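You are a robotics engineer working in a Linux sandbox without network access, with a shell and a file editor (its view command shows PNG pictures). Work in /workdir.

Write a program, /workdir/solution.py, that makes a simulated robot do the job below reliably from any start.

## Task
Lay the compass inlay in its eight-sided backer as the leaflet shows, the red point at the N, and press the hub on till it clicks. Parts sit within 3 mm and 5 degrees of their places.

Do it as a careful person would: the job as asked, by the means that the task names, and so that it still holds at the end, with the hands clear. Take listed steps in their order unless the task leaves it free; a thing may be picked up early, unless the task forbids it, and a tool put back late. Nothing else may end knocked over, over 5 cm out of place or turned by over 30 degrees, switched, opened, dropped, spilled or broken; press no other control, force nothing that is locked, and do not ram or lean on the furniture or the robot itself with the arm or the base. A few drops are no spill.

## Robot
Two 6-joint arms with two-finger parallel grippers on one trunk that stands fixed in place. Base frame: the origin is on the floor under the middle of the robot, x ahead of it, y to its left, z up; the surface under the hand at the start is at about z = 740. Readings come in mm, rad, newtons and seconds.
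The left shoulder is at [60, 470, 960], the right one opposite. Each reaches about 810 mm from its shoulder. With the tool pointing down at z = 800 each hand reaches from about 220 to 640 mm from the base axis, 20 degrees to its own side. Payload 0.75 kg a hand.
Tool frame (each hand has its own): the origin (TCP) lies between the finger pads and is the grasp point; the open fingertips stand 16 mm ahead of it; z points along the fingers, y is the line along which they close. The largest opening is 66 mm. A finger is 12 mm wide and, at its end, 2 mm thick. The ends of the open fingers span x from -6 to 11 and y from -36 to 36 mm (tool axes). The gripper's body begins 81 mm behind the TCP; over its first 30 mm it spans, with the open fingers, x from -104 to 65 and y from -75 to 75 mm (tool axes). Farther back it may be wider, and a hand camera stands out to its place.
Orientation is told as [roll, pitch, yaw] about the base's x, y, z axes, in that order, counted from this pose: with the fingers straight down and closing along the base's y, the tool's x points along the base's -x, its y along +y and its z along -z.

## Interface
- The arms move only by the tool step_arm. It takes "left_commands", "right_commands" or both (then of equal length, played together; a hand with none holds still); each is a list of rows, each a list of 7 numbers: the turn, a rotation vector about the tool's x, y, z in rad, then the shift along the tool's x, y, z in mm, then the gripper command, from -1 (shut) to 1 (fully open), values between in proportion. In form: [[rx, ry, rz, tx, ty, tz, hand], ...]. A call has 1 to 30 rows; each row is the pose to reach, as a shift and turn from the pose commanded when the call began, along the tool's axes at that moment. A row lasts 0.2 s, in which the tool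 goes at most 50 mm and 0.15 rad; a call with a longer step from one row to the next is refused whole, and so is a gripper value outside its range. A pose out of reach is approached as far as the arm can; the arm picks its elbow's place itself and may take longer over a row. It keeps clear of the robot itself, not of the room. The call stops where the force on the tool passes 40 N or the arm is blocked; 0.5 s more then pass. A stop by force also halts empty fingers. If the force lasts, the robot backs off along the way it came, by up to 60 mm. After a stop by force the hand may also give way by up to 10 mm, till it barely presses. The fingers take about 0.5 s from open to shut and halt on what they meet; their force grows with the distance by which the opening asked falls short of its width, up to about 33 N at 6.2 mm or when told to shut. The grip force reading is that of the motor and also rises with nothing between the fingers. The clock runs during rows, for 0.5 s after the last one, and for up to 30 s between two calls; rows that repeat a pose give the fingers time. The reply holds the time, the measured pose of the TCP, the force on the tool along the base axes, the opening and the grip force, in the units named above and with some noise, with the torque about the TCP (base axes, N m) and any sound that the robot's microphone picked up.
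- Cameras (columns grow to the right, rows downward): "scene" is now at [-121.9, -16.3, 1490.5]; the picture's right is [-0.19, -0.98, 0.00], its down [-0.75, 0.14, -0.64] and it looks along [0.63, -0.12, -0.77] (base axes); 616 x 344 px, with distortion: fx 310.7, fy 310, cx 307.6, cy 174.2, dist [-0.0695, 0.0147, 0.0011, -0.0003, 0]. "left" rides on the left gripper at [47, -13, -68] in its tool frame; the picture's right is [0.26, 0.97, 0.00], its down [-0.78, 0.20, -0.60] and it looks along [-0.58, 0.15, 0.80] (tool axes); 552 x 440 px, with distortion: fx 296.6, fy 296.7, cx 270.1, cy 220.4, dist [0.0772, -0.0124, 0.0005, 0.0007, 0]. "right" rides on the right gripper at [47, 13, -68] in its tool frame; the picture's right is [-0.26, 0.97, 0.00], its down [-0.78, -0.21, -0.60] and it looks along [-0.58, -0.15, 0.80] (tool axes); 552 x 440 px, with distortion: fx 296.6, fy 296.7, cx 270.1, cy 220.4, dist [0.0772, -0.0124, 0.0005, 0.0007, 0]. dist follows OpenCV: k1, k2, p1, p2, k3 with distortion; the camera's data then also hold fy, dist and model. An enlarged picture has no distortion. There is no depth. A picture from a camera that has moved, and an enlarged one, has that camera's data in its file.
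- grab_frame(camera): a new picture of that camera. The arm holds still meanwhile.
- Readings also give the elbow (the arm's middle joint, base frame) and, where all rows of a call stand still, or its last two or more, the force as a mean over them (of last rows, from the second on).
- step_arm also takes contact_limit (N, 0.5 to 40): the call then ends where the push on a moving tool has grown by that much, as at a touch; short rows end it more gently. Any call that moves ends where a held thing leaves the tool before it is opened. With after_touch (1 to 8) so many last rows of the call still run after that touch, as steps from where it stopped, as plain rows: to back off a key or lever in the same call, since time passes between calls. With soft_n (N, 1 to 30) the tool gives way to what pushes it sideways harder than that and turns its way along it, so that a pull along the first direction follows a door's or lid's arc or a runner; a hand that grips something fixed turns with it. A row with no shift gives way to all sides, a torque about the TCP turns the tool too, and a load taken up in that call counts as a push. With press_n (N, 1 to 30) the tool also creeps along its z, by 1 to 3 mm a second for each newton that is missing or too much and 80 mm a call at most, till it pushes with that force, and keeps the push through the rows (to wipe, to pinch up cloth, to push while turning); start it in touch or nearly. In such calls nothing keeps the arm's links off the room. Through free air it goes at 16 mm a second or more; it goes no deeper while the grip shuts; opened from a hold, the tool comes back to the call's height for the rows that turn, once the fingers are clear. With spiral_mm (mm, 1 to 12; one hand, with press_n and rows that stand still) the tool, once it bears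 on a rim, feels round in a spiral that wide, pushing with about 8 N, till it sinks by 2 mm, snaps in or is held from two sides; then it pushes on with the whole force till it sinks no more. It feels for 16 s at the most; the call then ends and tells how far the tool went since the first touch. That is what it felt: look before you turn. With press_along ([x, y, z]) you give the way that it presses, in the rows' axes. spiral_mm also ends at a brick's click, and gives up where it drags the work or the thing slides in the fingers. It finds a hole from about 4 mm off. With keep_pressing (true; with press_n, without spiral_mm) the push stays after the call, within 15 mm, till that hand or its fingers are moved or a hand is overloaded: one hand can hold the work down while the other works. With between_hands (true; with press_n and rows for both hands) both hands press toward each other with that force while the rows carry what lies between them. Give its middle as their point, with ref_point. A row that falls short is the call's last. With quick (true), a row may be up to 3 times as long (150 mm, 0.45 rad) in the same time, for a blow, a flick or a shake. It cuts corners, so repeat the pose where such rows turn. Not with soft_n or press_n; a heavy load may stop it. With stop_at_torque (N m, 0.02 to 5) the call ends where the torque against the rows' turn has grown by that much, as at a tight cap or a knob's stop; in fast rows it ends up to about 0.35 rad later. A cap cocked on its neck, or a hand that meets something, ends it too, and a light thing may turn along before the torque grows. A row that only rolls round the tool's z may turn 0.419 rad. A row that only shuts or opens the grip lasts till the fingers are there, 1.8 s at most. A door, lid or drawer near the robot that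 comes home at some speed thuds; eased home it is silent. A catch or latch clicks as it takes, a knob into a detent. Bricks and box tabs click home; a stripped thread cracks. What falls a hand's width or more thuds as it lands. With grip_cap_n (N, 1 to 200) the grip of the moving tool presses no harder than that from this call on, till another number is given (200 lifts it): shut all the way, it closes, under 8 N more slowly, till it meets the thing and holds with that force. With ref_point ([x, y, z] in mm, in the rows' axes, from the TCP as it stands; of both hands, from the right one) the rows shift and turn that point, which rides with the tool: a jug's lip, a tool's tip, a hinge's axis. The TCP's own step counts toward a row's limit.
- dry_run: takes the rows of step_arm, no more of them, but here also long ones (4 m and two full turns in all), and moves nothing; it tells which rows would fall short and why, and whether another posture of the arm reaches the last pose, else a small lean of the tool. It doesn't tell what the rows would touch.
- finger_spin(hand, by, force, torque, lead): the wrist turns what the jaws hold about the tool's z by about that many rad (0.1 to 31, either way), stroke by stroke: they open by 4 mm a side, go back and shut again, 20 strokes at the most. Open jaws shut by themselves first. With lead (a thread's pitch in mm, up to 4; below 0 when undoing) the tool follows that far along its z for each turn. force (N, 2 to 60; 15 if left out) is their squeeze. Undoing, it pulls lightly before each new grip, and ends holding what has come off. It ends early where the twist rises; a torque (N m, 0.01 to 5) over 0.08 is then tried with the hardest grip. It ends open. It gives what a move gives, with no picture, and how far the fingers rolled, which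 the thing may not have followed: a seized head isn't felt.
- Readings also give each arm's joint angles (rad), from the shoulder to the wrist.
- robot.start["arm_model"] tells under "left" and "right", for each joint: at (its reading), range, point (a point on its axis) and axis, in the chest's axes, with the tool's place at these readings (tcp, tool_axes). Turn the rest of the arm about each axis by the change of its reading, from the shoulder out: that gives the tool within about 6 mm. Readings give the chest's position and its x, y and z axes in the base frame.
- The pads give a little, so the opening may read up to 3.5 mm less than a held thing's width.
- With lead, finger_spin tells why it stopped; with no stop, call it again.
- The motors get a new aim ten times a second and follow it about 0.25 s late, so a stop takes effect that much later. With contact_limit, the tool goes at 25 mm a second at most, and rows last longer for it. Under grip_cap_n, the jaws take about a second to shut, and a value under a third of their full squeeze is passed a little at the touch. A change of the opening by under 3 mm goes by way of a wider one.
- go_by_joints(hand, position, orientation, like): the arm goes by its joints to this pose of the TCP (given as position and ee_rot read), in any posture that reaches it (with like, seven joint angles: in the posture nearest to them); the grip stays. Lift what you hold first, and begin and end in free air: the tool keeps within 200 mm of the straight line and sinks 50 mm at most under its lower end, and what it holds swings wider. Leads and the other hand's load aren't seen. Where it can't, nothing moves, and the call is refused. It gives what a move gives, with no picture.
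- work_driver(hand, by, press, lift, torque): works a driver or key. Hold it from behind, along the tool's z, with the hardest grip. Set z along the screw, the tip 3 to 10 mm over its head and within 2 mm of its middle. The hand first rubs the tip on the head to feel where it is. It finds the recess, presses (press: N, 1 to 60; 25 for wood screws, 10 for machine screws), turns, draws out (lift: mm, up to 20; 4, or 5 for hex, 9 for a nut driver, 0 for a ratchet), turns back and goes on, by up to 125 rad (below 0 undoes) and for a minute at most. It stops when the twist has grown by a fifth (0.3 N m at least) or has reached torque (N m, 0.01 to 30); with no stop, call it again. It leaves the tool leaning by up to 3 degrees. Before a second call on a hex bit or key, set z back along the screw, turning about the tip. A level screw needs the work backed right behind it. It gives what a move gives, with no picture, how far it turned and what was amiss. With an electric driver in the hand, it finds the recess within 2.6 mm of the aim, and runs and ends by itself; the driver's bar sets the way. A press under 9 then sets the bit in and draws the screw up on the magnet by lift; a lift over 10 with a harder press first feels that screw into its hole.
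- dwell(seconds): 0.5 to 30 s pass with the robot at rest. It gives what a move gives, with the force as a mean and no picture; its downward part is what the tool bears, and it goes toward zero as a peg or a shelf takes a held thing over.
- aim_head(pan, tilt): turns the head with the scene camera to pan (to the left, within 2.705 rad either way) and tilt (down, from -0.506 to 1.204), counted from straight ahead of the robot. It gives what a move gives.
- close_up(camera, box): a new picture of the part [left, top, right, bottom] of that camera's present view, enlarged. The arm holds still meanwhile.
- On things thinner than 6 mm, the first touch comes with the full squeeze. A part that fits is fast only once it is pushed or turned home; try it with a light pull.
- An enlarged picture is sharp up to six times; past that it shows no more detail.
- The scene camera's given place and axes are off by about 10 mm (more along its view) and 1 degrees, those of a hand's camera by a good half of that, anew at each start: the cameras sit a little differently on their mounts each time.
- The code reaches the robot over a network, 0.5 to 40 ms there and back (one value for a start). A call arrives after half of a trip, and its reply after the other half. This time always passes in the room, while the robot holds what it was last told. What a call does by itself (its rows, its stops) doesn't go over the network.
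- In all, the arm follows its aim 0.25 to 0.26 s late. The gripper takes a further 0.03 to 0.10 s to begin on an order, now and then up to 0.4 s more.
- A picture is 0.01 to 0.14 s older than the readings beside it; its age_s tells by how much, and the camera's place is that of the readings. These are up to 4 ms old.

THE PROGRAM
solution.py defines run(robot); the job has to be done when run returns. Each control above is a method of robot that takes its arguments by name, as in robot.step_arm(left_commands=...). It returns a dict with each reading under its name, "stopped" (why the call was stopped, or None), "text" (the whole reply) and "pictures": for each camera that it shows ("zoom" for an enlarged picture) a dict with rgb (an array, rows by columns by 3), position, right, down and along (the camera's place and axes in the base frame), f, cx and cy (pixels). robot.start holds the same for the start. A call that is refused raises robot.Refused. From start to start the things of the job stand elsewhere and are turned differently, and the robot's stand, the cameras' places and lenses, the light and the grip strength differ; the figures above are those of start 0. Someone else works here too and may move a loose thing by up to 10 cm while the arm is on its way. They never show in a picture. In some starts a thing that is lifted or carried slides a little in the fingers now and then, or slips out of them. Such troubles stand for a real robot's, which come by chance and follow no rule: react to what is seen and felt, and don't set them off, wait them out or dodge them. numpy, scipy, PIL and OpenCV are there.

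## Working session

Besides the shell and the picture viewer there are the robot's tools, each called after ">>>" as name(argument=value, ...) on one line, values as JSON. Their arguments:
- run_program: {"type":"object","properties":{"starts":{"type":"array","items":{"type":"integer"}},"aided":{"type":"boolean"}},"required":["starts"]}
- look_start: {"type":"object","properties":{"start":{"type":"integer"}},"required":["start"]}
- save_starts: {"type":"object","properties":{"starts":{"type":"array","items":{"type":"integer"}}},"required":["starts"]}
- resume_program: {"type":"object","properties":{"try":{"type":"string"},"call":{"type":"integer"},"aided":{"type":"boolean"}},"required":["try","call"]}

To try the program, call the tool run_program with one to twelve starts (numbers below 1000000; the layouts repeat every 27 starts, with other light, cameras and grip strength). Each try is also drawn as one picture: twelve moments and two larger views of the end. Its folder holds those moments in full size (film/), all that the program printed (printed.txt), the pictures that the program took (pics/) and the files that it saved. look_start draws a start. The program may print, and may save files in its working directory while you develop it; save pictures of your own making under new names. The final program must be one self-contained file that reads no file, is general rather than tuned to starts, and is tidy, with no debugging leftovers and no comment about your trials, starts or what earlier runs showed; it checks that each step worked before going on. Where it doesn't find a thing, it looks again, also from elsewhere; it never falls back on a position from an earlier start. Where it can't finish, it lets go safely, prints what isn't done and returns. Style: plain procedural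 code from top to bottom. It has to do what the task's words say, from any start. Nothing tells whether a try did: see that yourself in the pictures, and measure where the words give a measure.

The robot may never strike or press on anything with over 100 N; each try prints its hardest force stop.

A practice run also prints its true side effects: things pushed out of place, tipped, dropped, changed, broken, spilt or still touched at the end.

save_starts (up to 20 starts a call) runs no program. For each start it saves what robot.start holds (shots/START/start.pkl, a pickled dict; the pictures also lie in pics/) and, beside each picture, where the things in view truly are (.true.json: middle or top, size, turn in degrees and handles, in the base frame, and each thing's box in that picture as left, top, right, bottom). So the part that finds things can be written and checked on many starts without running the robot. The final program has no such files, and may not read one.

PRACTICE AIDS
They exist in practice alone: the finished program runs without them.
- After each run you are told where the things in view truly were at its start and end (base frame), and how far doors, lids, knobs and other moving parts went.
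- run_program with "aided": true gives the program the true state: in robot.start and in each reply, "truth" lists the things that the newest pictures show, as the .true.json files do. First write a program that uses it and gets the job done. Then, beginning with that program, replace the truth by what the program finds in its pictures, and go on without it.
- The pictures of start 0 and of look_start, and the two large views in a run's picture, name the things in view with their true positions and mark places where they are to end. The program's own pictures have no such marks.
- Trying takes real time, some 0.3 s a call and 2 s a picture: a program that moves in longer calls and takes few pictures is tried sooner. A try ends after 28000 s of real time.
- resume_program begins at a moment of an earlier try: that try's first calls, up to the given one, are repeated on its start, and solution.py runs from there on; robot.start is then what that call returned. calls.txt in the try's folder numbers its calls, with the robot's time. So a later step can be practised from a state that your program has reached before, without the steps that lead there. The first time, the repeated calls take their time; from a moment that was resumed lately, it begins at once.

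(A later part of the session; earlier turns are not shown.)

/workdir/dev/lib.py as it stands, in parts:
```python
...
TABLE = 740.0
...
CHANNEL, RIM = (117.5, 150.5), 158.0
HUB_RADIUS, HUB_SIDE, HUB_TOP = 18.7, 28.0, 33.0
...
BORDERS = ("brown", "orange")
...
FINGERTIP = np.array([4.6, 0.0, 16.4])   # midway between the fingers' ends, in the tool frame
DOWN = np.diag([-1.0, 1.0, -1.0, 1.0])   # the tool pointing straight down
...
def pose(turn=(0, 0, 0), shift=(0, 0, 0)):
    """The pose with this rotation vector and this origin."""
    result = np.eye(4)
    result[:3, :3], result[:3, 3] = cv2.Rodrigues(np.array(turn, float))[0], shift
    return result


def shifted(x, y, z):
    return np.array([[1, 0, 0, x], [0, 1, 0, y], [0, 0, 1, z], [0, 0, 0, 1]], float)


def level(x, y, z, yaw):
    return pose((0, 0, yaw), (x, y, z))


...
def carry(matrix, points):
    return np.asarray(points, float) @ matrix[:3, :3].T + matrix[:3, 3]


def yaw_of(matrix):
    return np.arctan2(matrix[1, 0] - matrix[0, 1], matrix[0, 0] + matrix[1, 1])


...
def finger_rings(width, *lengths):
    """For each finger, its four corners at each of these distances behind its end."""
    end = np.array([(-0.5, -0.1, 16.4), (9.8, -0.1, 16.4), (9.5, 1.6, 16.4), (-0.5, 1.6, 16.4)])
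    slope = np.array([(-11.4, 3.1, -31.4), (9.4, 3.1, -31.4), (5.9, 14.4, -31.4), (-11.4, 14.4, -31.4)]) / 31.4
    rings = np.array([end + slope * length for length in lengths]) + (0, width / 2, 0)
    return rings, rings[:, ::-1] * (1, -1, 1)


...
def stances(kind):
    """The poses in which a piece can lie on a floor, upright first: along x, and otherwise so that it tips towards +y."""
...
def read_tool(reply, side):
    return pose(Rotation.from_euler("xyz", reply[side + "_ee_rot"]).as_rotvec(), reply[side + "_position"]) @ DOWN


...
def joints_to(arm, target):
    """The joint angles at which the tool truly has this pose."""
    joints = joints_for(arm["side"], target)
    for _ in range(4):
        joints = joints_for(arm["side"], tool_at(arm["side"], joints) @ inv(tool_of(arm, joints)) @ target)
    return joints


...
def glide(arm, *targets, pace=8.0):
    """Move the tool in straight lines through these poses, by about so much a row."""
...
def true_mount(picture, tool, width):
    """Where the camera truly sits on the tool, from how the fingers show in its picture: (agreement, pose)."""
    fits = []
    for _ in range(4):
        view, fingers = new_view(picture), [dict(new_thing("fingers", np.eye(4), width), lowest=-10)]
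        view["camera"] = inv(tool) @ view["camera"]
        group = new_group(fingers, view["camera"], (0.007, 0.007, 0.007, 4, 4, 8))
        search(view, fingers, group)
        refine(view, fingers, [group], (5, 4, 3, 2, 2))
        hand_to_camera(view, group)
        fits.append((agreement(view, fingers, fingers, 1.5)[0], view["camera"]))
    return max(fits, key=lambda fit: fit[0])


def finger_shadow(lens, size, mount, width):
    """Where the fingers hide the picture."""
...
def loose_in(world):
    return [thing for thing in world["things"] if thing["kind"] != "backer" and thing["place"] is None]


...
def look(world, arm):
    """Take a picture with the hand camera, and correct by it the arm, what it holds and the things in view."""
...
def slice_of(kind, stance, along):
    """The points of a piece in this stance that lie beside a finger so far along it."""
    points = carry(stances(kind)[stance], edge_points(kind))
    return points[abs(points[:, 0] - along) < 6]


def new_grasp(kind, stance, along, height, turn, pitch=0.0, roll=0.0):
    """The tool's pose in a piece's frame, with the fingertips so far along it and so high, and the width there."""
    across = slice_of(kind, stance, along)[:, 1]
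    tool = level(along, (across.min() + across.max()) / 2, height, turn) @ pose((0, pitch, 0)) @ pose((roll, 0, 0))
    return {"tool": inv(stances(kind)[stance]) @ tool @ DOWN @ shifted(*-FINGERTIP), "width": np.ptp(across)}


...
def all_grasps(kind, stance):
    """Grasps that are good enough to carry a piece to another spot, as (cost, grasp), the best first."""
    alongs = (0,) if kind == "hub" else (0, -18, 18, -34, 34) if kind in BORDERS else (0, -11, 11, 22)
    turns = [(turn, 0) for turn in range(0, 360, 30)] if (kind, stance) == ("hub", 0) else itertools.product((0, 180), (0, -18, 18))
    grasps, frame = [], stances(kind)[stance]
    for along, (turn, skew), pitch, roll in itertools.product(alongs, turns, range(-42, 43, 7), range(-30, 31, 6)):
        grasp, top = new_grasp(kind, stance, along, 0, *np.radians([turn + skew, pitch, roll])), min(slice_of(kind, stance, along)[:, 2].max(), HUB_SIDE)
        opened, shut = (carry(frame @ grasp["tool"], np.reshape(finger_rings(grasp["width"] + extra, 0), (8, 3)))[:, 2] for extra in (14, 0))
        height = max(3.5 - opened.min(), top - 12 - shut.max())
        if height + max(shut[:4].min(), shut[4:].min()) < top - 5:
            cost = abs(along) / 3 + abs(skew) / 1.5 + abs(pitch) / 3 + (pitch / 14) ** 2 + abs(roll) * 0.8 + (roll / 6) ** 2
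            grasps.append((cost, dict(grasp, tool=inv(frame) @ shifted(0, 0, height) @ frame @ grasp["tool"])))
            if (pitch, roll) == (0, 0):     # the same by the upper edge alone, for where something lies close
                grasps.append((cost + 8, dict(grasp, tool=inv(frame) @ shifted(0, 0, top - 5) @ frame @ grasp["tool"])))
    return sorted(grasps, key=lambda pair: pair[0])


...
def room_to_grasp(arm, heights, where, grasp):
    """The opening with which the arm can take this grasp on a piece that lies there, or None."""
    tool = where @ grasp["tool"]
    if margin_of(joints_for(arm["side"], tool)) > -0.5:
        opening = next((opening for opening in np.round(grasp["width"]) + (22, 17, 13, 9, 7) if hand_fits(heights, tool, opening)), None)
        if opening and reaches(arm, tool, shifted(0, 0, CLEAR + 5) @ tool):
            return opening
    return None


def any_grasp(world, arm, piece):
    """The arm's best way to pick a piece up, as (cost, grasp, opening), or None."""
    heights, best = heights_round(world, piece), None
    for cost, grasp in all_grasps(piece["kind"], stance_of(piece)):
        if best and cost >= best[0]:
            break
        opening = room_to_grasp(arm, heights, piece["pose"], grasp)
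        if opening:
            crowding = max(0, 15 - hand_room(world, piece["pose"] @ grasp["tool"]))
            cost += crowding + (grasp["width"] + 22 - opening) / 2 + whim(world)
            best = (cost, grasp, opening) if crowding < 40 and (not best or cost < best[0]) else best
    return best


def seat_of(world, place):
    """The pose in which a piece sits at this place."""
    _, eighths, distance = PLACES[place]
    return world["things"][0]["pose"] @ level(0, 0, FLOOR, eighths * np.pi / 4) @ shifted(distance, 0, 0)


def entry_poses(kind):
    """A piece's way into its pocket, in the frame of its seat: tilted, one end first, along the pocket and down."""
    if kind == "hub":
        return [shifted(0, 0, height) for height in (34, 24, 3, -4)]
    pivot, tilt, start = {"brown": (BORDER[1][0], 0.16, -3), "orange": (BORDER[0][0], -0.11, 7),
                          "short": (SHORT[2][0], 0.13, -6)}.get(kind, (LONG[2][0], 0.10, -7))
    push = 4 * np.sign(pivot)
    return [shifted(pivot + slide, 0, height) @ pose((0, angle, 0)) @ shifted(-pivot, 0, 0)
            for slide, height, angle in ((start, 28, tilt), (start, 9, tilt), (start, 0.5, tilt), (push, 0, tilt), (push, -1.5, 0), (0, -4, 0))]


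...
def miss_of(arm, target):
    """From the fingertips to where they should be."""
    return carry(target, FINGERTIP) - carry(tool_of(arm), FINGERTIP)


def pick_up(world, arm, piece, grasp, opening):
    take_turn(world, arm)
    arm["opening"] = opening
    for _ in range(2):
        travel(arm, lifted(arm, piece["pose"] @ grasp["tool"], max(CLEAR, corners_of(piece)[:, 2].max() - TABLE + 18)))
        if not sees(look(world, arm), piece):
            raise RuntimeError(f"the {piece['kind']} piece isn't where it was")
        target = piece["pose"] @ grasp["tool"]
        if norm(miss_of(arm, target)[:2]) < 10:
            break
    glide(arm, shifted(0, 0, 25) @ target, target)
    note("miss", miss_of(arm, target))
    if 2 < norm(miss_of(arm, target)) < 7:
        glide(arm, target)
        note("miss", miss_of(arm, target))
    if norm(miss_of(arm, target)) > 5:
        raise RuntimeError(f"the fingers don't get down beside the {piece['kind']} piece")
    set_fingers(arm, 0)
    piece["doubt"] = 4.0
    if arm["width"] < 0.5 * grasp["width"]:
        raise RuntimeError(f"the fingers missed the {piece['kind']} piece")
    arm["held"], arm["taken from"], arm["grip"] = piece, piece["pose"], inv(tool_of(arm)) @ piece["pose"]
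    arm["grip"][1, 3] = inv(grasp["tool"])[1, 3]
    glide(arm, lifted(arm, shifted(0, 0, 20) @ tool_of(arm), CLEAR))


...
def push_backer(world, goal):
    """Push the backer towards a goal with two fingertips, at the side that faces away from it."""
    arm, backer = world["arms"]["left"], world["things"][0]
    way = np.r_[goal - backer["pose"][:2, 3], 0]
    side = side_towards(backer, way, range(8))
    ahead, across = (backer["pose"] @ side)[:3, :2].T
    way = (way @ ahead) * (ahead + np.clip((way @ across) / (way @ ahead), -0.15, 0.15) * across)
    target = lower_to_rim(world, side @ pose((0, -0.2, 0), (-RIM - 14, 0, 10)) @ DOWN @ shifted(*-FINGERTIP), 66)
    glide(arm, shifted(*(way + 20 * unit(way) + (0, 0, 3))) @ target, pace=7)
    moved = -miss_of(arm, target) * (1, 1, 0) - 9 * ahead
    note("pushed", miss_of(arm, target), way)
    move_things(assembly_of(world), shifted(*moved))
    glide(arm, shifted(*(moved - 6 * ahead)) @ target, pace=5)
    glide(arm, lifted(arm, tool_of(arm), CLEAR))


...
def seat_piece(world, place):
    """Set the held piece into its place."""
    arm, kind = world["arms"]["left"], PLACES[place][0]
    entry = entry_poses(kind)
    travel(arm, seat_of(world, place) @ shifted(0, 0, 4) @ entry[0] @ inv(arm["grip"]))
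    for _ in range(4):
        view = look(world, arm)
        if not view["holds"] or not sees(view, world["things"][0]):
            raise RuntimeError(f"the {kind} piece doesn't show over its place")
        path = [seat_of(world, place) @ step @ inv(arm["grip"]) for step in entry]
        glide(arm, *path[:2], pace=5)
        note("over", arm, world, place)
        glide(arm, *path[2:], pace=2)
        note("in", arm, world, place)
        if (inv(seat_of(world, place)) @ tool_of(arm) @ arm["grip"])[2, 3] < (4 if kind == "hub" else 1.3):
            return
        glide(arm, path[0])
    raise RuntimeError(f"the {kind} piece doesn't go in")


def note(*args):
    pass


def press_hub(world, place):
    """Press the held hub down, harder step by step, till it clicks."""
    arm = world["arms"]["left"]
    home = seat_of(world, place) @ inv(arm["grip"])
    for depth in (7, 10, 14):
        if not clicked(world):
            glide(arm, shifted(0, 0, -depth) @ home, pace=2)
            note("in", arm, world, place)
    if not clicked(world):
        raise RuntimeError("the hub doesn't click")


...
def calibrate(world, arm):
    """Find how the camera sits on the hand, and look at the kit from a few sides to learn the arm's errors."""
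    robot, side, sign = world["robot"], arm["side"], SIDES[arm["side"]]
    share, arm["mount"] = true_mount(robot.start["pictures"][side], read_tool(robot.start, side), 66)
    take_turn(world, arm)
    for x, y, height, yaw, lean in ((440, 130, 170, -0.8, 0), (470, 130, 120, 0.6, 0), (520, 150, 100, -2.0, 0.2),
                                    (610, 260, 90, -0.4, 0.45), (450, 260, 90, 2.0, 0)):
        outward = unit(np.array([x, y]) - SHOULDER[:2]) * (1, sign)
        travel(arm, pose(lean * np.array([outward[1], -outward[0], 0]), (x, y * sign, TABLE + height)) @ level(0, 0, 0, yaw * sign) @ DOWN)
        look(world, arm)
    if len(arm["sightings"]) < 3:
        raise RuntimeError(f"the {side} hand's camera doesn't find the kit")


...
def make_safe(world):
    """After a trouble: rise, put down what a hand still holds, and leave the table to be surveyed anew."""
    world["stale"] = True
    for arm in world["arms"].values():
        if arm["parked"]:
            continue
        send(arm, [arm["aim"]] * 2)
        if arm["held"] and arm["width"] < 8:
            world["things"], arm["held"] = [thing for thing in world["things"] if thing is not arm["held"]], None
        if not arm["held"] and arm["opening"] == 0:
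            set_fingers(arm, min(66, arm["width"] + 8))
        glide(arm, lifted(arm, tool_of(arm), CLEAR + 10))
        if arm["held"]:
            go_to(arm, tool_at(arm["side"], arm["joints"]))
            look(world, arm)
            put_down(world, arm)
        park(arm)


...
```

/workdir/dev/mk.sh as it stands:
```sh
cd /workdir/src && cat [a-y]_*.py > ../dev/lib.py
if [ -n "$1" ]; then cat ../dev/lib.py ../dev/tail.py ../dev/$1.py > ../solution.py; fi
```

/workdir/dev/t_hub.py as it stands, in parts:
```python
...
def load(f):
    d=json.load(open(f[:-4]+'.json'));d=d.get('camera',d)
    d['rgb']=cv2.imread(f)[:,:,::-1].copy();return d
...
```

View /workdir/pics/a.png

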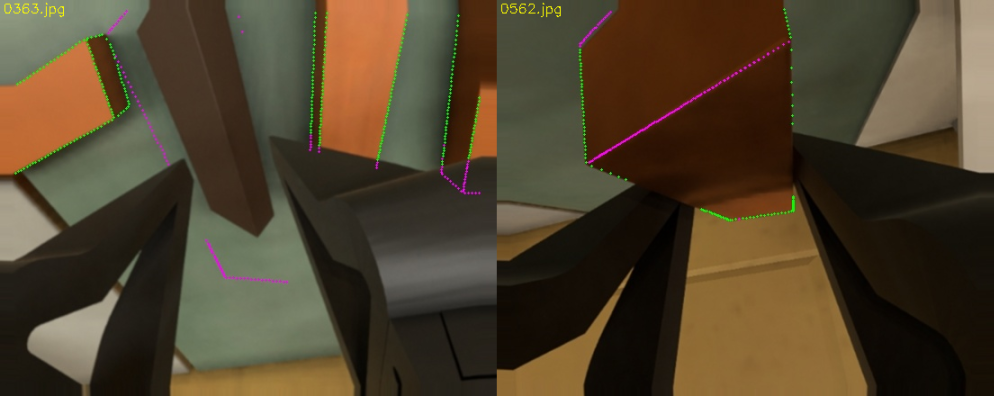

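```bash
cd /workdir && python3 - <<'E'
p='src/g_handling.py';s=open(p).read()
a=s.index('    alongs = (0,) if kind == "hub" else (0, -18');b=s.index('    return sorted(grasps, key=lambda pair: pair[0])')
s=s[:a]+'''    alongs = {"hub": (0,), "short": (0, -11, 11, 22)}.get(kind, (0, -18, 18, -34, 34) if kind in BORDERS else (0, -11, 11, 22, 36))
    turns = [(turn, 0) for turn in range(0, 360, 30)] if (kind, stance) == ("hub", 0) else itertools.product((0, 180), (0, -18, 18, -33, 33))
    grasps, frame = [], stances(kind)[stance]
    for along, (turn, skew), pitch, roll in itertools.product(alongs, turns, range(-49, 50, 7), range(-36, 37, 6)):
        grasp, top = new_grasp(kind, stance, along, 0, *np.radians([turn + skew, pitch, roll])), min(slice_of(kind, stance, along)[:, 2].max(), HUB_SIDE)
        grasp["span"] = grasp["width"] / np.cos(np.radians(skew)) + abs(skew) / 6
        opened, shut = (carry(frame @ grasp["tool"], np.reshape(finger_rings(width, 0), (8, 3)))[:, 2] for width in (grasp["span"] + 13, grasp["width"]))
        height = max(3.5 - opened.min(), top - 12 - shut.max())
        if height + max(shut[:4].min(), shut[4:].min()) < top - 5:
            cost = abs(along) / 3 + abs(skew) / 1.5 + abs(pitch) / 3 + (pitch / 14) ** 2 + abs(roll) * 0.8 + (roll / 6) ** 2
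            grasps.append((cost, dict(grasp, tool=inv(frame) @ shifted(0, 0, height) @ frame @ grasp["tool"])))
            if (pitch, roll) == (0, 0):     # the same by the upper edge alone, for where something lies close
                grasps.append((cost + 8, dict(grasp, tool=inv(frame) @ shifted(0, 0, top - 5) @ frame @ grasp["tool"])))
'''+s[b:]
s=s.replace('''    """The tool's pose in a piece's frame, with the fingertips so far along it and so high, and the width there."""''','''    """The tool's pose in a piece's frame, with the fingertips so far along it and so high, the width there and the span to open over."""''')
s=s.replace('''"width": np.ptp(across)}''','''"width": np.ptp(across), "span": np.ptp(across)}''')
s=s.replace('''np.round(grasp["width"]) + (22, 17, 13, 9, 7) if hand_fits''','''np.minimum(np.round(grasp["span"]) + (22, 17, 13, 9, 7), 66) if hand_fits''')
s=s.replace('''(grasp["width"] + 22 - opening) / 2''','''(grasp["span"] + 22 - opening) / 2''')
s=s.replace('''    note("miss", miss_of(arm, target))
    if 2 < norm(miss_of(arm, target)) < 7:
        glide(arm, target)
''','''    miss = miss_of(arm, target)
    note("miss", miss)
    if 2.5 < norm(miss) < 9:
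        glide(arm, shifted(*miss + (0, 0, 20)) @ target, shifted(*miss) @ target)
''')
s=s.replace('''        return [shifted(0, 0, height) for height in (34, 24, 3, -4)]''','''        return [shifted(0, 0, height) for height in (34, 14, 2)]''')
open(p,'w').write(s)
p='src/h_job.py';s=open(p).read()
s=s.replace('pose((0, -0.2, 0), (-RIM - 14, 0, 10))','pose((0, -0.07, 0), (-RIM - 14, 0, 10))')
s=s.replace('''    for _ in range(4):
        view = look(world, arm)
        if not view["holds"]''','''    for aside in (0, 0, 1.8, -1.8, 3.5, -3.5):
        view = look(world, arm)
        if not view["holds"]''')
s=s.replace('''        path = [seat_of(world, place) @ step @ inv(arm["grip"]) for step in entry]
        glide(arm, *path[:2], pace=5)
        note("over", arm, world, place)
''','''        path = [seat_of(world, place) @ step @ inv(arm["grip"]) @ shifted(aside, 0, 0) for step in entry]
        glide(arm, *path[:2], pace=5)
        note("over", arm, world, place)
''')
s=s.replace('''(4 if kind == "hub" else 1.3)''','''(5.5 if kind == "hub" else 1.3)''')
s=s.replace('for depth in (7, 10, 14):','for depth in (4, 7, 10, 14):')
s=s.replace('arm["width"] < 8:','arm["width"] < 4:')
s=s.replace('''    share, arm["mount"] = true_mount(robot.start["pictures"][side], read_tool(robot.start, side), 66)''','''    arm["mount"] = true_mount(robot.start["pictures"][side], read_tool(robot.start, side), 66)''')
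open(p,'w').write(s)
p='src/e_hand.py';s=open(p).read()
s=s.replace('''from how the fingers show in its picture: (agreement, pose)."""''','''from how the fingers show in its picture."""''')
s=s.replace('''    return max(fits, key=lambda fit: fit[0])


def finger_shadow''','''    return max(fits, key=lambda fit: fit[0])[1]


def finger_shadow''')
open(p,'w').write(s)
E
sh dev/mk.sh main0
cat > dev/t_far2.py <<'E'
import sys,pickle,time
sys.path.insert(0,'/workdir/dev')
from lib import *
np.set_printoptions(suppress=True,precision=1,linewidth=200)
n,w=pickle.load(open('runs/021_start5/ck/3.pkl','rb'))
for a in w['arms'].values(): a['world']=w
for kind,side,tests in (('long','left',[(744,355,-99),(760,355,-99),(770,355,-99),(760,355,-60),(790,355,-9)]),('brown','right',[(705,-334,12),(720,-334,12),(735,-334,12),(788,-423,93),(810,-423,93)])):
  p=[t for t in loose_in(w) if t['kind']==kind][0]
  w['things']=[t for t in w['things'] if t is p or t['kind']!=kind or True]
  keep=w['things'];w['things']=[keep[0],p]
  for x,y,yaw in tests:
    p['pose']=level(x,y,TABLE,np.radians(yaw));t0=time.time()
    way=any_grasp(w,w['arms'][side],p)
    print(kind,x,y,yaw,round(np.hypot(x-60,abs(y)-470)),'%.0fs'%(time.time()-t0),way and (round(way[0]),np.degrees(np.arcsin((p['pose']@way[1]['tool'])[2,:2])),round(np.degrees(yaw_of(way[1]['tool']@DOWN))),carry(way[1]['tool'],FINGERTIP),round(way[1]['width']),way[2]))
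  w['things']=keep
E
python3 dev/t_far2.py
```

```text
long 744 355 -99 694 13s (82, array([ 0., 36.]), 0, array([28. ,  0. , 12.2]), 13, np.float64(26.0))
long 760 355 -99 709 12s None
long 770 355 -99 719 11s None
long 760 355 -60 709 7s (51, array([-42. ,   4.5]), 35, array([-8.,  0.,  9.]), 29, np.float64(62.0))
long 790 355 -9 739 11s None
brown 705 -334 12 659 8s (44, array([14. , 17.4]), -110, array([ 0. ,  0. , 12.6]), 32, np.float64(53.0))
brown 720 -334 12 674 8s (57, array([-21. ,  16.8]), -54, array([ 0. ,  0. , 13.9]), 32, np.float64(60.0))
brown 735 -334 12 689 10s (80, array([-42. , -13.3]), 50, array([  0. , -34. ,  13.6]), 32, np.float64(65.0))
brown 788 -423 93 730 1s (29, array([-42.,   0.]), -90, array([ 0., 18.,  7.]), 32, np.float64(54.0))
brown 810 -423 93 751 6s (53, array([-49. ,  -7.8]), -95, array([-0. , 34. , 10.5]), 32, np.float64(54.0))
```

```bash
cd /workdir && cat > dev/skew.py <<'E'
import sys,re,glob,numpy as np
for f in sorted(glob.glob(f'/workdir/runs/{sys.argv[1]}_start*/log.txt')):
    L=open(f).read().split('\n');cur=None
    for l in L:
        l=re.sub(r' +',' ',l)
        if '] pick' in l: cur=l;w=''
        if '] w ' in l: w=l.split('] ')[1]
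        if 'chg' in l and cur:
            lean=[float(x) for x in re.findall(r'-?\d+\.?\d*',cur.split('lean')[1].split(']')[0])]
            chg=[float(x) for x in re.findall(r'-?\d+\.?\d*',l.split('chg')[1])]
            if abs(lean[1])>3 or max(map(abs,chg[:3]))>4: print(f.split('/')[-2][-3:],cur[:95],w,'|',l.split('held')[1][:6],l.split('chg')[1])
            cur=None
E
python3 dev/skew.py 021
```

```text
rt0 [604] pick l hub [278 -13 0 -1] lean [0. 0.] at [ 0. 0. 21.5] open 59.0 w 36.6 of 37.4 |  True   [ 0.2 -8.2 -0. 6.3 0.4 -4.8]
rt0 [636] pick l hub [529 336 0 -2] lean [0. 0.] at [ 0. 0. 21.5] open 59.0 w 36.4 of 37.4 |  True   [-0. -8.1 -0. 6.1 0.3 -4.7]
rt0 [668] pick l hub [542 336 0 -1] lean [0. 0.] at [ 0. 0. 21.5] open 59.0 w 36.5 of 37.4 |  True   [-0.1 -6.4 0. 4.9 0.3 -4.1]
rt0 [700] pick l hub [267 11 0 12] lean [ 0. -0.] at [ 0. 0. 21.5] open 59.0 w 36.5 of 37.4 |  True   [ 0.2 -8. -0. 6.4 0.4 -4.9]
rt2 [200] pick l long [731 300 0 27] lean [28. 5.3] at [-8. 0. 8.] open 51.0 w 31.1 of 29.1 |  True   [ 0.2 -0.5 -1.6 0.1 0.3 -0.3]
rt2 [378] pick r brown [ 710 -397 0 -7] lean [-0. 18.] at [ 0. 0. 11.1] open 49.0 w 31.9 of 31.8 |  True   [-0.2 -0.1 -0.6 -0.9 -0.1 -2.8]
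rt3 [223] pick l long [ 560 421 0 -149] lean [21. -5.6] at [14. 0. 7.1] open 42.0 w 18.5 of 20.0 |  True   [-1. -0.7 -0.2 -0.9 -0.2 0.6]
rt6 [49] pick l short [518 212 0 -28] lean [0. 0.] at [-3. 0. 9.6] open 45.0 w 21.7 of 23.3 |  True   [-0.2 6. 0.1 -2.8 -0. -5.8]
rt6 [61] pick l short [476 288 0 12] lean [-0. -0.] at [-3. 0. 9.6] open 45.0 w 22.0 of 23.3 |  True   [-0.1 6.8 -0.1 -2.8 -0. -5.3]
rt6 [130] pick l long [644 522 0 2] lean [ 0. 12.] at [-8. 0. 8.3] open 51.0 w 28.5 of 29.1 |  True   [ 7.9 -0.3 3. -1.1 1.6 1.8]
rt6 [179] pick l long [720 372 0 -65] lean [-21. 5.6] at [-19. 0. 7.7] open 55.0 w 31.9 of 33.0 |  True   [ 2.7 -0.2 -1.5 1.5 -0.4 1.5]
rt7 [163] pick l long [722 457 0 -46] lean [-14. 17.4] at [ 3. 0. 10.8] open 41.0 w 25.1 of 23.9 |  True   [ 8.4 -1.2 -1.3 0.4 0.5 -1.7]
rt7 [355] pick r brown [ 498 -489 0 -68] lean [ 7. -6.] at [0. 0. 7.2] open 54.0 w 31.7 of 31.8 |  True   [ 0.3 -0.3 0. -0.3 0.6 -0.3]
```

```bash
cd /workdir && python3 - <<'E'
p='src/g_handling.py';s=open(p).read()
s=s.replace('(0, -18, 18, -33, 33))','(0, -18, 18, -33, 33, -48, 48))')
s=s.replace('''grasp["width"] / np.cos(np.radians(skew)) + abs(skew) / 6''','''(grasp["width"] + 10 * np.sin(np.radians(abs(skew)))) / np.cos(np.radians(skew))''')
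s=s.replace('''        if height + max(shut[:4].min(), shut[4:].min()) < top - 5:''','''        if grasp["span"] < 58 and height + max(shut[:4].min(), shut[4:].min()) < top - 5:''')
open(p,'w').write(s)
E
sh dev/mk.sh main0; python3 dev/t_far2.py | head -5
```

```text
long 744 355 -99 694 12s (74, array([-42. ,  -8.9]), 127, array([ 3. ,  0. , 11.6]), 24, np.float64(66.0))
long 760 355 -99 709 12s None
long 770 355 -99 719 12s None
long 760 355 -60 709 6s (51, array([-42. ,   4.5]), 35, array([-8. ,  0. ,  9.1]), 29, np.float64(63.0))
long 790 355 -9 739 10s None
```

>>> run_program(starts=[5,8,11,16,17,18])

```text
start 5: the program ran to its end; ended at 1820 s after 821 calls; force stops 10, the hardest at 59 N; side effects: none; picture: runs/022_start5/film.png
truly, at the start (base frame, mm): north point middle [577.0, 169.0, 751.0], turned -84.0 degrees; long point middle [668.0, 238.0, 751.0], turned -113.0 degrees; long point middle [599.0, 371.0, 751.0], turned 58.0 degrees; long point middle [750.0, 358.0, 751.0], turned 171.0 degrees; short point middle [422.0, 141.0, 751.0], turned -95.0 degrees; short point middle [414.0, 218.0, 751.0], turned -86.0 degrees; short point middle [438.0, 295.0, 751.0], turned -79.0 degrees; short point middle [400.0, 368.0, 751.0], turned 61.0 degrees; brown border piece middle [468.0, -257.0, 751.0], turned 10.0 degrees; orange border piece middle [689.0, -351.0, 751.0], turned 14.0 degrees; brown border piece middle [472.0, -395.0, 751.0], turned 1.0 degrees; orange border piece middle [647.0, -532.0, 751.0], turned -174.0 degrees; brown border piece middle [416.0, -324.0, 751.0], turned -6.0 degrees; orange border piece middle [741.0, -250.0, 751.0], turned -3.0 degrees; brown border piece middle [640.0, -445.0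, 751.0], turned -26.0 degrees; orange border piece middle [499.0, -478.0, 751.0], turned -2.0 degrees
truly, at the end (base frame, mm): north point middle [453.0, 180.0, 763.0], turned -92.0 degrees; long point middle [319.0, 185.0, 763.0], turned 88.0 degrees; long point middle [388.0, 250.0, 763.0], turned -1.0 degrees; long point middle [384.0, 115.0, 763.0], turned 178.0 degrees; short point middle [425.0, 142.0, 763.0], turned -137.0 degrees; short point middle [427.0, 221.0, 763.0], turned -47.0 degrees; short point middle [348.0, 223.0, 763.0], turned 43.0 degrees; short point middle [345.0, 144.0, 763.0], turned 133.0 degrees; brown border piece middle [519.0, 180.0, 763.0], turned -92.0 degrees; orange border piece middle [295.0, 280.0, 763.0], turned 43.0 degrees; brown border piece middle [252.0, 188.0, 763.0], turned 88.0 degrees; orange border piece middle [479.0, 86.0, 763.0], turned -137.0 degrees; brown border piece middle [390.0, 317.0, 763.0], turned -2.0 degrees; orange border piece middle [483.0, 275.0, 763.0], turned -47.0 degrees; brown border piece middle [382.0, 48.0, 763.0], turned 178.0 degrees; orange border piece middle [289.0, 90.0, 763.0], turned 133.0 degrees
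Trouble: stopped in row 6 (left hand): the force on the tool passed its limit at 47 N (the readings are from after the stop); the commanded pose is now the measured one
Trouble: stopped in row 7 (left hand): the force on the tool passed its limit at 56 N (the readings are from after the stop); the commanded pose is now the measured one
Trouble: stopped in row 6 (left hand): the force on the tool passed its limit at 50 N (the readings are from after the stop); the commanded pose is now the measured one
Trouble: stopped in row 6 (left hand): the force on the tool passed its limit at 50 N (the readings are from after the stop); the commanded pose is now the measured one
Trouble: stopped in row 6 (left hand): the force on the tool passed its limit at 57 N (the readings are from after the stop); the commanded pose is now the measured one
Trouble: stopped in row 5 (left hand): the force on the tool passed its limit at 52 N (the readings are from after the stop); the commanded pose is now the measured one
Trouble: stopped in row 5 (left hand): the force on the tool passed its limit at 50 N (the readings are from after the stop); the commanded pose is now the measured one
Trouble: stopped in row 6 (left hand): the force on the tool passed its limit at 49 N (the readings are from after the stop); the commanded pose is now the measured one
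Trouble: stopped in row 6 (left hand): the force on the tool passed its limit at 49 N (the readings are from after the stop); the commanded pose is now the measured one
Trouble: stopped in row 6 (left hand): the force on the tool passed its limit at 59 N (the readings are from after the stop); the commanded pose is now the measured one
Not done: putting the backer back

start 8: the program ran to its end; ended at 1715 s after 808 calls; force stops 10, the hardest at 55 N; side effects: none; picture: runs/022_start8/film.png
truly, at the start (base frame, mm): north point middle [592.0, 273.0, 751.0], turned -90.0 degrees; long point middle [637.0, 330.0, 751.0], turned -100.0 degrees; long point middle [668.0, 432.0, 751.0], turned -80.0 degrees; long point middle [592.0, 542.0, 751.0], turned -97.0 degrees; short point middle [442.0, 263.0, 751.0], turned -85.0 degrees; short point middle [346.0, 280.0, 751.0], turned 114.0 degrees; short point middle [493.0, 377.0, 751.0], turned -175.0 degrees; short point middle [338.0, 476.0, 751.0], turned 176.0 degrees; brown border piece middle [322.0, -187.0, 751.0], turned -83.0 degrees; orange border piece middle [657.0, -220.0, 751.0], turned 4.0 degrees; brown border piece middle [473.0, -304.0, 751.0], turned 2.0 degrees; orange border piece middle [725.0, -375.0, 751.0], turned 21.0 degrees; brown border piece middle [426.0, -204.0, 751.0], turned 125.0 degrees; orange border piece middle [654.0, -157.0, 751.0], turned 2.0 degrees; brown border piece middle [642.0, -299.0, 751.0], turned 6.0 degrees; orange border piece middle [526.0, -405.0, 751.0], turned 44.0 degrees
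truly, at the end (base frame, mm): north point middle [460.0, 221.0, 763.0], turned -90.0 degrees; long point middle [326.0, 222.0, 763.0], turned 90.0 degrees; long point middle [392.0, 154.0, 763.0], turned 180.0 degrees; long point middle [393.0, 289.0, 763.0], turned 0.0 degrees; short point middle [353.0, 182.0, 763.0], turned 135.0 degrees; short point middle [354.0, 261.0, 763.0], turned 45.0 degrees; short point middle [432.0, 182.0, 763.0], turned -135.0 degrees; short point middle [433.0, 261.0, 763.0], turned -45.0 degrees; brown border piece middle [527.0, 221.0, 763.0], turned -90.0 degrees; orange border piece middle [298.0, 316.0, 763.0], turned 45.0 degrees; brown border piece middle [258.0, 223.0, 763.0], turned 90.0 degrees; orange border piece middle [487.0, 126.0, 763.0], turned -135.0 degrees; brown border piece middle [392.0, 356.0, 763.0], turned 0.0 degrees; orange border piece middle [489.0, 315.0, 763.0], turned -46.0 degrees; brown border piece middle [392.0, 87.0, 763.0], turned 180.0 degrees; orange border piece middle [298.0, 127.0, 763.0], turned 135.0 degrees
Trouble: stopped in row 2 (left hand): the held thing left the tool; the commanded pose is now the measured one
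Trouble: stopped in row 6 (left hand): the force on the tool passed its limit at 52 N (the readings are from after the stop); the commanded pose is now the measured one
Trouble: stopped in row 6 (left hand): the force on the tool passed its limit at 47 N (the readings are from after the stop); the commanded pose is now the measured one
Trouble: stopped in row 6 (left hand): the force on the tool passed its limit at 48 N (the readings are from after the stop); the commanded pose is now the measured one
Trouble: stopped in row 5 (left hand): the force on the tool passed its limit at 45 N (the readings are from after the stop); the commanded pose is now the measured one
Trouble: stopped in row 6 (left hand): the force on the tool passed its limit at 49 N (the readings are from after the stop); the commanded pose is now the measured one
Trouble: stopped in row 6 (left hand): the force on the tool passed its limit at 55 N (the readings are from after the stop); the commanded pose is now the measured one
Trouble: stopped in row 6 (left hand): the force on the tool passed its limit at 47 N (the readings are from after the stop); the commanded pose is now the measured one
Trouble: stopped in row 6 (left hand): the force on the tool passed its limit at 50 N (the readings are from after the stop); the commanded pose is now the measured one
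Trouble: stopped in row 6 (left hand): the force on the tool passed its limit at 52 N (the readings are from after the stop); the commanded pose is now the measured one
Trouble: stopped in row 5 (left hand): the force on the tool passed its limit at 50 N (the readings are from after the stop); the commanded pose is now the measured one
Not done: putting the backer back

start 11: the program ran to its end; ended at 1668 s after 771 calls; force stops 10, the hardest at 55 N; side effects: none; picture: runs/022_start11/film.png
truly, at the start (base frame, mm): north point middle [604.0, 205.0, 751.0], turned -104.0 degrees; long point middle [624.0, 284.0, 751.0], turned -91.0 degrees; long point middle [742.0, 403.0, 751.0], turned 129.0 degrees; long point middle [558.0, 449.0, 751.0], turned 102.0 degrees; short point middle [496.0, 224.0, 751.0], turned -79.0 degrees; short point middle [498.0, 275.0, 751.0], turned -88.0 degrees; short point middle [615.0, 361.0, 751.0], turned -122.0 degrees; short point middle [459.0, 389.0, 751.0], turned 157.0 degrees; brown border piece middle [318.0, 48.0, 751.0], turned 123.0 degrees; orange border piece middle [674.0, -274.0, 751.0], turned -11.0 degrees; brown border piece middle [320.0, -228.0, 751.0], turned 150.0 degrees; orange border piece middle [615.0, -469.0, 751.0], turned 22.0 degrees; brown border piece middle [469.0, -277.0, 751.0], turned 141.0 degrees; orange border piece middle [667.0, -207.0, 751.0], turned 176.0 degrees; brown border piece middle [668.0, -354.0, 751.0], turned -3.0 degrees; orange border piece middle [394.0, -397.0, 751.0], turned 4.0 degrees
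truly, at the end (base frame, mm): north point middle [453.0, 191.0, 763.0], turned -91.0 degrees; long point middle [319.0, 193.0, 763.0], turned 89.0 degrees; long point middle [385.0, 124.0, 763.0], turned 179.0 degrees; long point middle [387.0, 259.0, 763.0], turned -1.0 degrees; short point middle [346.0, 153.0, 763.0], turned 134.0 degrees; short point middle [427.0, 231.0, 763.0], turned -46.0 degrees; short point middle [425.0, 152.0, 763.0], turned -136.0 degrees; short point middle [347.0, 232.0, 763.0], turned 44.0 degrees; brown border piece middle [520.0, 191.0, 763.0], turned -91.0 degrees; orange border piece middle [291.0, 98.0, 763.0], turned 134.0 degrees; brown border piece middle [388.0, 326.0, 763.0], turned -1.0 degrees; orange border piece middle [480.0, 96.0, 763.0], turned -136.0 degrees; brown border piece middle [252.0, 195.0, 763.0], turned 89.0 degrees; orange border piece middle [482.0, 286.0, 763.0], turned -46.0 degrees; brown border piece middle [384.0, 58.0, 763.0], turned 179.0 degrees; orange border piece middle [293.0, 288.0, 763.0], turned 44.0 degrees
Trouble: stopped in row 6 (left hand): the force on the tool passed its limit at 53 N (the readings are from after the stop); the commanded pose is now the measured one
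Trouble: stopped in row 6 (left hand): the force on the tool passed its limit at 54 N (the readings are from after the stop); the commanded pose is now the measured one
Trouble: stopped in row 6 (left hand): the force on the tool passed its limit at 50 N (the readings are from after the stop); the commanded pose is now the measured one
Trouble: stopped in row 6 (left hand): the force on the tool passed its limit at 52 N (the readings are from after the stop); the commanded pose is now the measured one
Trouble: stopped in row 6 (left hand): the force on the tool passed its limit at 46 N (the readings are from after the stop); the commanded pose is now the measured one
Trouble: stopped in row 6 (left hand): the force on the tool passed its limit at 49 N (the readings are from after the stop); the commanded pose is now the measured one
Trouble: stopped in row 6 (left hand): the force on the tool passed its limit at 55 N (the readings are from after the stop); the commanded pose is now the measured one
Trouble: stopped in row 6 (left hand): the force on the tool passed its limit at 52 N (the readings are from after the stop); the commanded pose is now the measured one
Trouble: stopped in row 6 (left hand): the force on the tool passed its limit at 48 N (the readings are from after the stop); the commanded pose is now the measured one
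Trouble: stopped in row 6 (left hand): the force on the tool passed its limit at 53 N (the readings are from after the stop); the commanded pose is now the measured one
Not done: putting the backer back

start 16: the program ran to its end; ended at 1667 s after 792 calls; force stops 10, the hardest at 52 N; side effects: none; picture: runs/022_start16/film.png
truly, at the start (base frame, mm): north point middle [670.0, 210.0, 751.0], turned 67.0 degrees; long point middle [639.0, 275.0, 751.0], turned -90.0 degrees; long point middle [598.0, 360.0, 751.0], turned -50.0 degrees; long point middle [738.0, 422.0, 751.0], turned -4.0 degrees; short point middle [540.0, 227.0, 751.0], turned -94.0 degrees; short point middle [433.0, 225.0, 751.0], turned -99.0 degrees; short point middle [376.0, 307.0, 751.0], turned -96.0 degrees; short point middle [441.0, 427.0, 751.0], turned 101.0 degrees; brown border piece middle [460.0, -218.0, 751.0], turned 6.0 degrees; orange border piece middle [665.0, -301.0, 751.0], turned 167.0 degrees; brown border piece middle [531.0, -322.0, 751.0], turned 99.0 degrees; orange border piece middle [625.0, -409.0, 751.0], turned 100.0 degrees; brown border piece middle [320.0, 39.0, 751.0], turned -121.0 degrees; orange border piece middle [610.0, -215.0, 751.0], turned 0.0 degrees; brown border piece middle [424.0, -472.0, 751.0], turned 12.0 degrees; orange border piece middle [358.0, -366.0, 751.0], turned -122.0 degrees
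truly, at the end (base frame, mm): north point middle [453.0, 187.0, 763.0], turned -90.0 degrees; long point middle [319.0, 189.0, 763.0], turned 90.0 degrees; long point middle [387.0, 256.0, 763.0], turned 0.0 degrees; long point middle [385.0, 121.0, 763.0], turned 179.0 degrees; short point middle [425.0, 148.0, 763.0], turned -136.0 degrees; short point middle [346.0, 149.0, 763.0], turned 134.0 degrees; short point middle [426.0, 227.0, 763.0], turned -46.0 degrees; short point middle [347.0, 228.0, 763.0], turned 44.0 degrees; brown border piece middle [388.0, 323.0, 763.0], turned -1.0 degrees; orange border piece middle [291.0, 94.0, 763.0], turned 134.0 degrees; brown border piece middle [252.0, 190.0, 763.0], turned 89.0 degrees; orange border piece middle [480.0, 93.0, 763.0], turned -136.0 degrees; brown border piece middle [520.0, 188.0, 763.0], turned -91.0 degrees; orange border piece middle [482.0, 282.0, 763.0], turned -46.0 degrees; brown border piece middle [385.0, 54.0, 763.0], turned 179.0 degrees; orange border piece middle [293.0, 285.0, 763.0], turned 44.0 degrees
Trouble: the fingers don't get down beside the orange piece
Trouble: stopped in row 5 (left hand): the force on the tool passed its limit at 52 N (the readings are from after the stop); the commanded pose is now the measured one
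Trouble: stopped in row 6 (left hand): the force on the tool passed its limit at 49 N (the readings are from after the stop); the commanded pose is now the measured one
Trouble: stopped in row 6 (left hand): the force on the tool passed its limit at 49 N (the readings are from after the stop); the commanded pose is now the measured one
Trouble: stopped in row 5 (left hand): the force on the tool passed its limit at 48 N (the readings are from after the stop); the commanded pose is now the measured one
Trouble: stopped in row 6 (left hand): the force on the tool passed its limit at 48 N (the readings are from after the stop); the commanded pose is now the measured one
Trouble: stopped in row 6 (left hand): the force on the tool passed its limit at 50 N (the readings are from after the stop); the commanded pose is now the measured one
Trouble: stopped in row 6 (left hand): the force on the tool passed its limit at 50 N (the readings are from after the stop); the commanded pose is now the measured one
Trouble: stopped in row 6 (left hand): the force on the tool passed its limit at 50 N (the readings are from after the stop); the commanded pose is now the measured one
Trouble: stopped in row 6 (left hand): the force on the tool passed its limit at 50 N (the readings are from after the stop); the commanded pose is now the measured one
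Trouble: stopped in row 6 (left hand): the force on the tool passed its limit at 51 N (the readings are from after the stop); the commanded pose is now the measured one
Not done: putting the backer back

start 17: the program ran to its end; ended at 1 s after 1 calls; force stops 0; side effects: none; picture: runs/022_start17/film.png
truly, at the start (base frame, mm): north point middle [653.0, 196.0, 751.0], turned -92.0 degrees; long point middle [707.0, 277.0, 751.0], turned -98.0 degrees; long point middle [686.0, 335.0, 751.0], turned -94.0 degrees; long point middle [505.0, 473.0, 751.0], turned -124.0 degrees; short point middle [485.0, 227.0, 751.0], turned 115.0 degrees; short point middle [573.0, 251.0, 751.0], turned 90.0 degrees; short point middle [415.0, 245.0, 751.0], turned 2.0 degrees; short point middle [410.0, 375.0, 751.0], turned 70.0 degrees; brown border piece middle [314.0, -13.0, 751.0], turned -92.0 degrees; orange border piece middle [553.0, -202.0, 751.0], turned -179.0 degrees; brown border piece middle [527.0, -344.0, 751.0], turned -6.0 degrees; orange border piece middle [577.0, -422.0, 751.0], turned 168.0 degrees; brown border piece middle [345.0, -163.0, 751.0], turned 100.0 degrees; orange border piece middle [485.0, -273.0, 751.0], turned 169.0 degrees; brown border piece middle [705.0, -334.0, 751.0], turned 105.0 degrees; orange border piece middle [398.0, -456.0, 751.0], turned -110.0 degrees
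truly, at the end (base frame, mm): north point middle [653.0, 196.0, 751.0], turned -92.0 degrees; long point middle [707.0, 277.0, 751.0], turned -98.0 degrees; long point middle [686.0, 335.0, 751.0], turned -94.0 degrees; long point middle [505.0, 473.0, 751.0], turned -124.0 degrees; short point middle [485.0, 227.0, 751.0], turned 115.0 degrees; short point middle [573.0, 251.0, 751.0], turned 90.0 degrees; short point middle [415.0, 245.0, 751.0], turned 2.0 degrees; short point middle [410.0, 375.0, 751.0], turned 70.0 degrees; brown border piece middle [314.0, -13.0, 751.0], turned -92.0 degrees; orange border piece middle [553.0, -202.0, 751.0], turned -179.0 degrees; brown border piece middle [527.0, -344.0, 751.0], turned -6.0 degrees; orange border piece middle [577.0, -422.0, 751.0], turned 168.0 degrees; brown border piece middle [345.0, -163.0, 751.0], turned 100.0 degrees; orange border piece middle [485.0, -273.0, 751.0], turned 169.0 degrees; brown border piece middle [705.0, -334.0, 751.0], turned 105.0 degrees; orange border piece middle [398.0, -456.0, 751.0], turned -110.0 degrees
m), over)))
                       ~~~~~~~~~^^^^^^^^^^^^^^^^^^^
  File "solution.py", line 1111, in hand_room
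    rooms = [look_up(world["room"]["image"], project(world["room"], where)[None])[0] for where in (points, raised(points[:, :2], TABLE))]
                     ~~~~~^^^^^^^^
KeyError: 'room'

start 18: the program ran to its end; ended at 1744 s after 781 calls; force stops 10, the hardest at 56 N; side effects: none; picture: runs/022_start18/film.png
truly, at the start (base frame, mm): north point middle [671.0, 214.0, 751.0], turned -111.0 degrees; long point middle [616.0, 277.0, 751.0], turned -90.0 degrees; long point middle [641.0, 365.0, 751.0], turned 123.0 degrees; long point middle [599.0, 487.0, 751.0], turned -162.0 degrees; short point middle [481.0, 209.0, 751.0], turned -72.0 degrees; short point middle [351.0, 223.0, 751.0], turned -133.0 degrees; short point middle [358.0, 315.0, 751.0], turned 87.0 degrees; short point middle [485.0, 427.0, 751.0], turned -128.0 degrees; brown border piece middle [491.0, -205.0, 751.0], turned -6.0 degrees; orange border piece middle [710.0, -295.0, 751.0], turned 179.0 degrees; brown border piece middle [346.0, -121.0, 751.0], turned 101.0 degrees; orange border piece middle [788.0, -423.0, 751.0], turned -167.0 degrees; brown border piece middle [473.0, -319.0, 751.0], turned 8.0 degrees; orange border piece middle [659.0, -204.0, 751.0], turned -7.0 degrees; brown border piece middle [640.0, -382.0, 751.0], turned -3.0 degrees; orange border piece middle [502.0, -416.0, 751.0], turned 137.0 degrees
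truly, at the end (base frame, mm): north point middle [479.0, 178.0, 763.0], turned -92.0 degrees; long point middle [414.0, 248.0, 763.0], turned -2.0 degrees; long point middle [345.0, 182.0, 763.0], turned 88.0 degrees; long point middle [410.0, 113.0, 763.0], turned 178.0 degrees; short point middle [450.0, 140.0, 763.0], turned -137.0 degrees; short point middle [453.0, 218.0, 763.0], turned -47.0 degrees; short point middle [374.0, 221.0, 763.0], turned 44.0 degrees; short point middle [371.0, 142.0, 763.0], turned 133.0 degrees; brown border piece middle [416.0, 315.0, 763.0], turned -2.0 degrees; orange border piece middle [314.0, 88.0, 763.0], turned 134.0 degrees; brown border piece middle [546.0, 176.0, 763.0], turned -92.0 degrees; orange border piece middle [504.0, 82.0, 763.0], turned -137.0 degrees; brown border piece middle [278.0, 186.0, 763.0], turned 88.0 degrees; orange border piece middle [510.0, 271.0, 763.0], turned -47.0 degrees; brown border piece middle [407.0, 46.0, 763.0], turned 178.0 degrees; orange border piece middle [321.0, 279.0, 763.0], turned 43.0 degrees
Trouble: the short piece isn't where it was
Trouble: stopped in row 6 (left hand): the force on the tool passed its limit at 50 N (the readings are from after the stop); the commanded pose is now the measured one
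Trouble: stopped in row 6 (left hand): the force on the tool passed its limit at 51 N (the readings are from after the stop); the commanded pose is now the measured one
Trouble: stopped in row 6 (left hand): the force on the tool passed its limit at 49 N (the readings are from after the stop); the commanded pose is now the measured one
Trouble: stopped in row 5 (left hand): the force on the tool passed its limit at 51 N (the readings are from after the stop); the commanded pose is now the measured one
Trouble: stopped in row 6 (left hand): the force on the tool passed its limit at 53 N (the readings are from after the stop); the commanded pose is now the measured one
Trouble: stopped in row 6 (left hand): the force on the tool passed its limit at 54 N (the readings are from after the stop); the commanded pose is now the measured one
Trouble: stopped in row 6 (left hand): the force on the tool passed its limit at 48 N (the readings are from after the stop); the commanded pose is now the measured one
Trouble: stopped in row 6 (left hand): the force on the tool passed its limit at 53 N (the readings are from after the stop); the commanded pose is now the measured one
Trouble: stopped in row 6 (left hand): the force on the tool passed its limit at 47 N (the readings are from after the stop); the commanded pose is now the measured one
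Trouble: stopped in row 6 (left hand): the force on the tool passed its limit at 56 N (the readings are from after the stop); the commanded pose is now the measured one
Not done: putting the backer back
```

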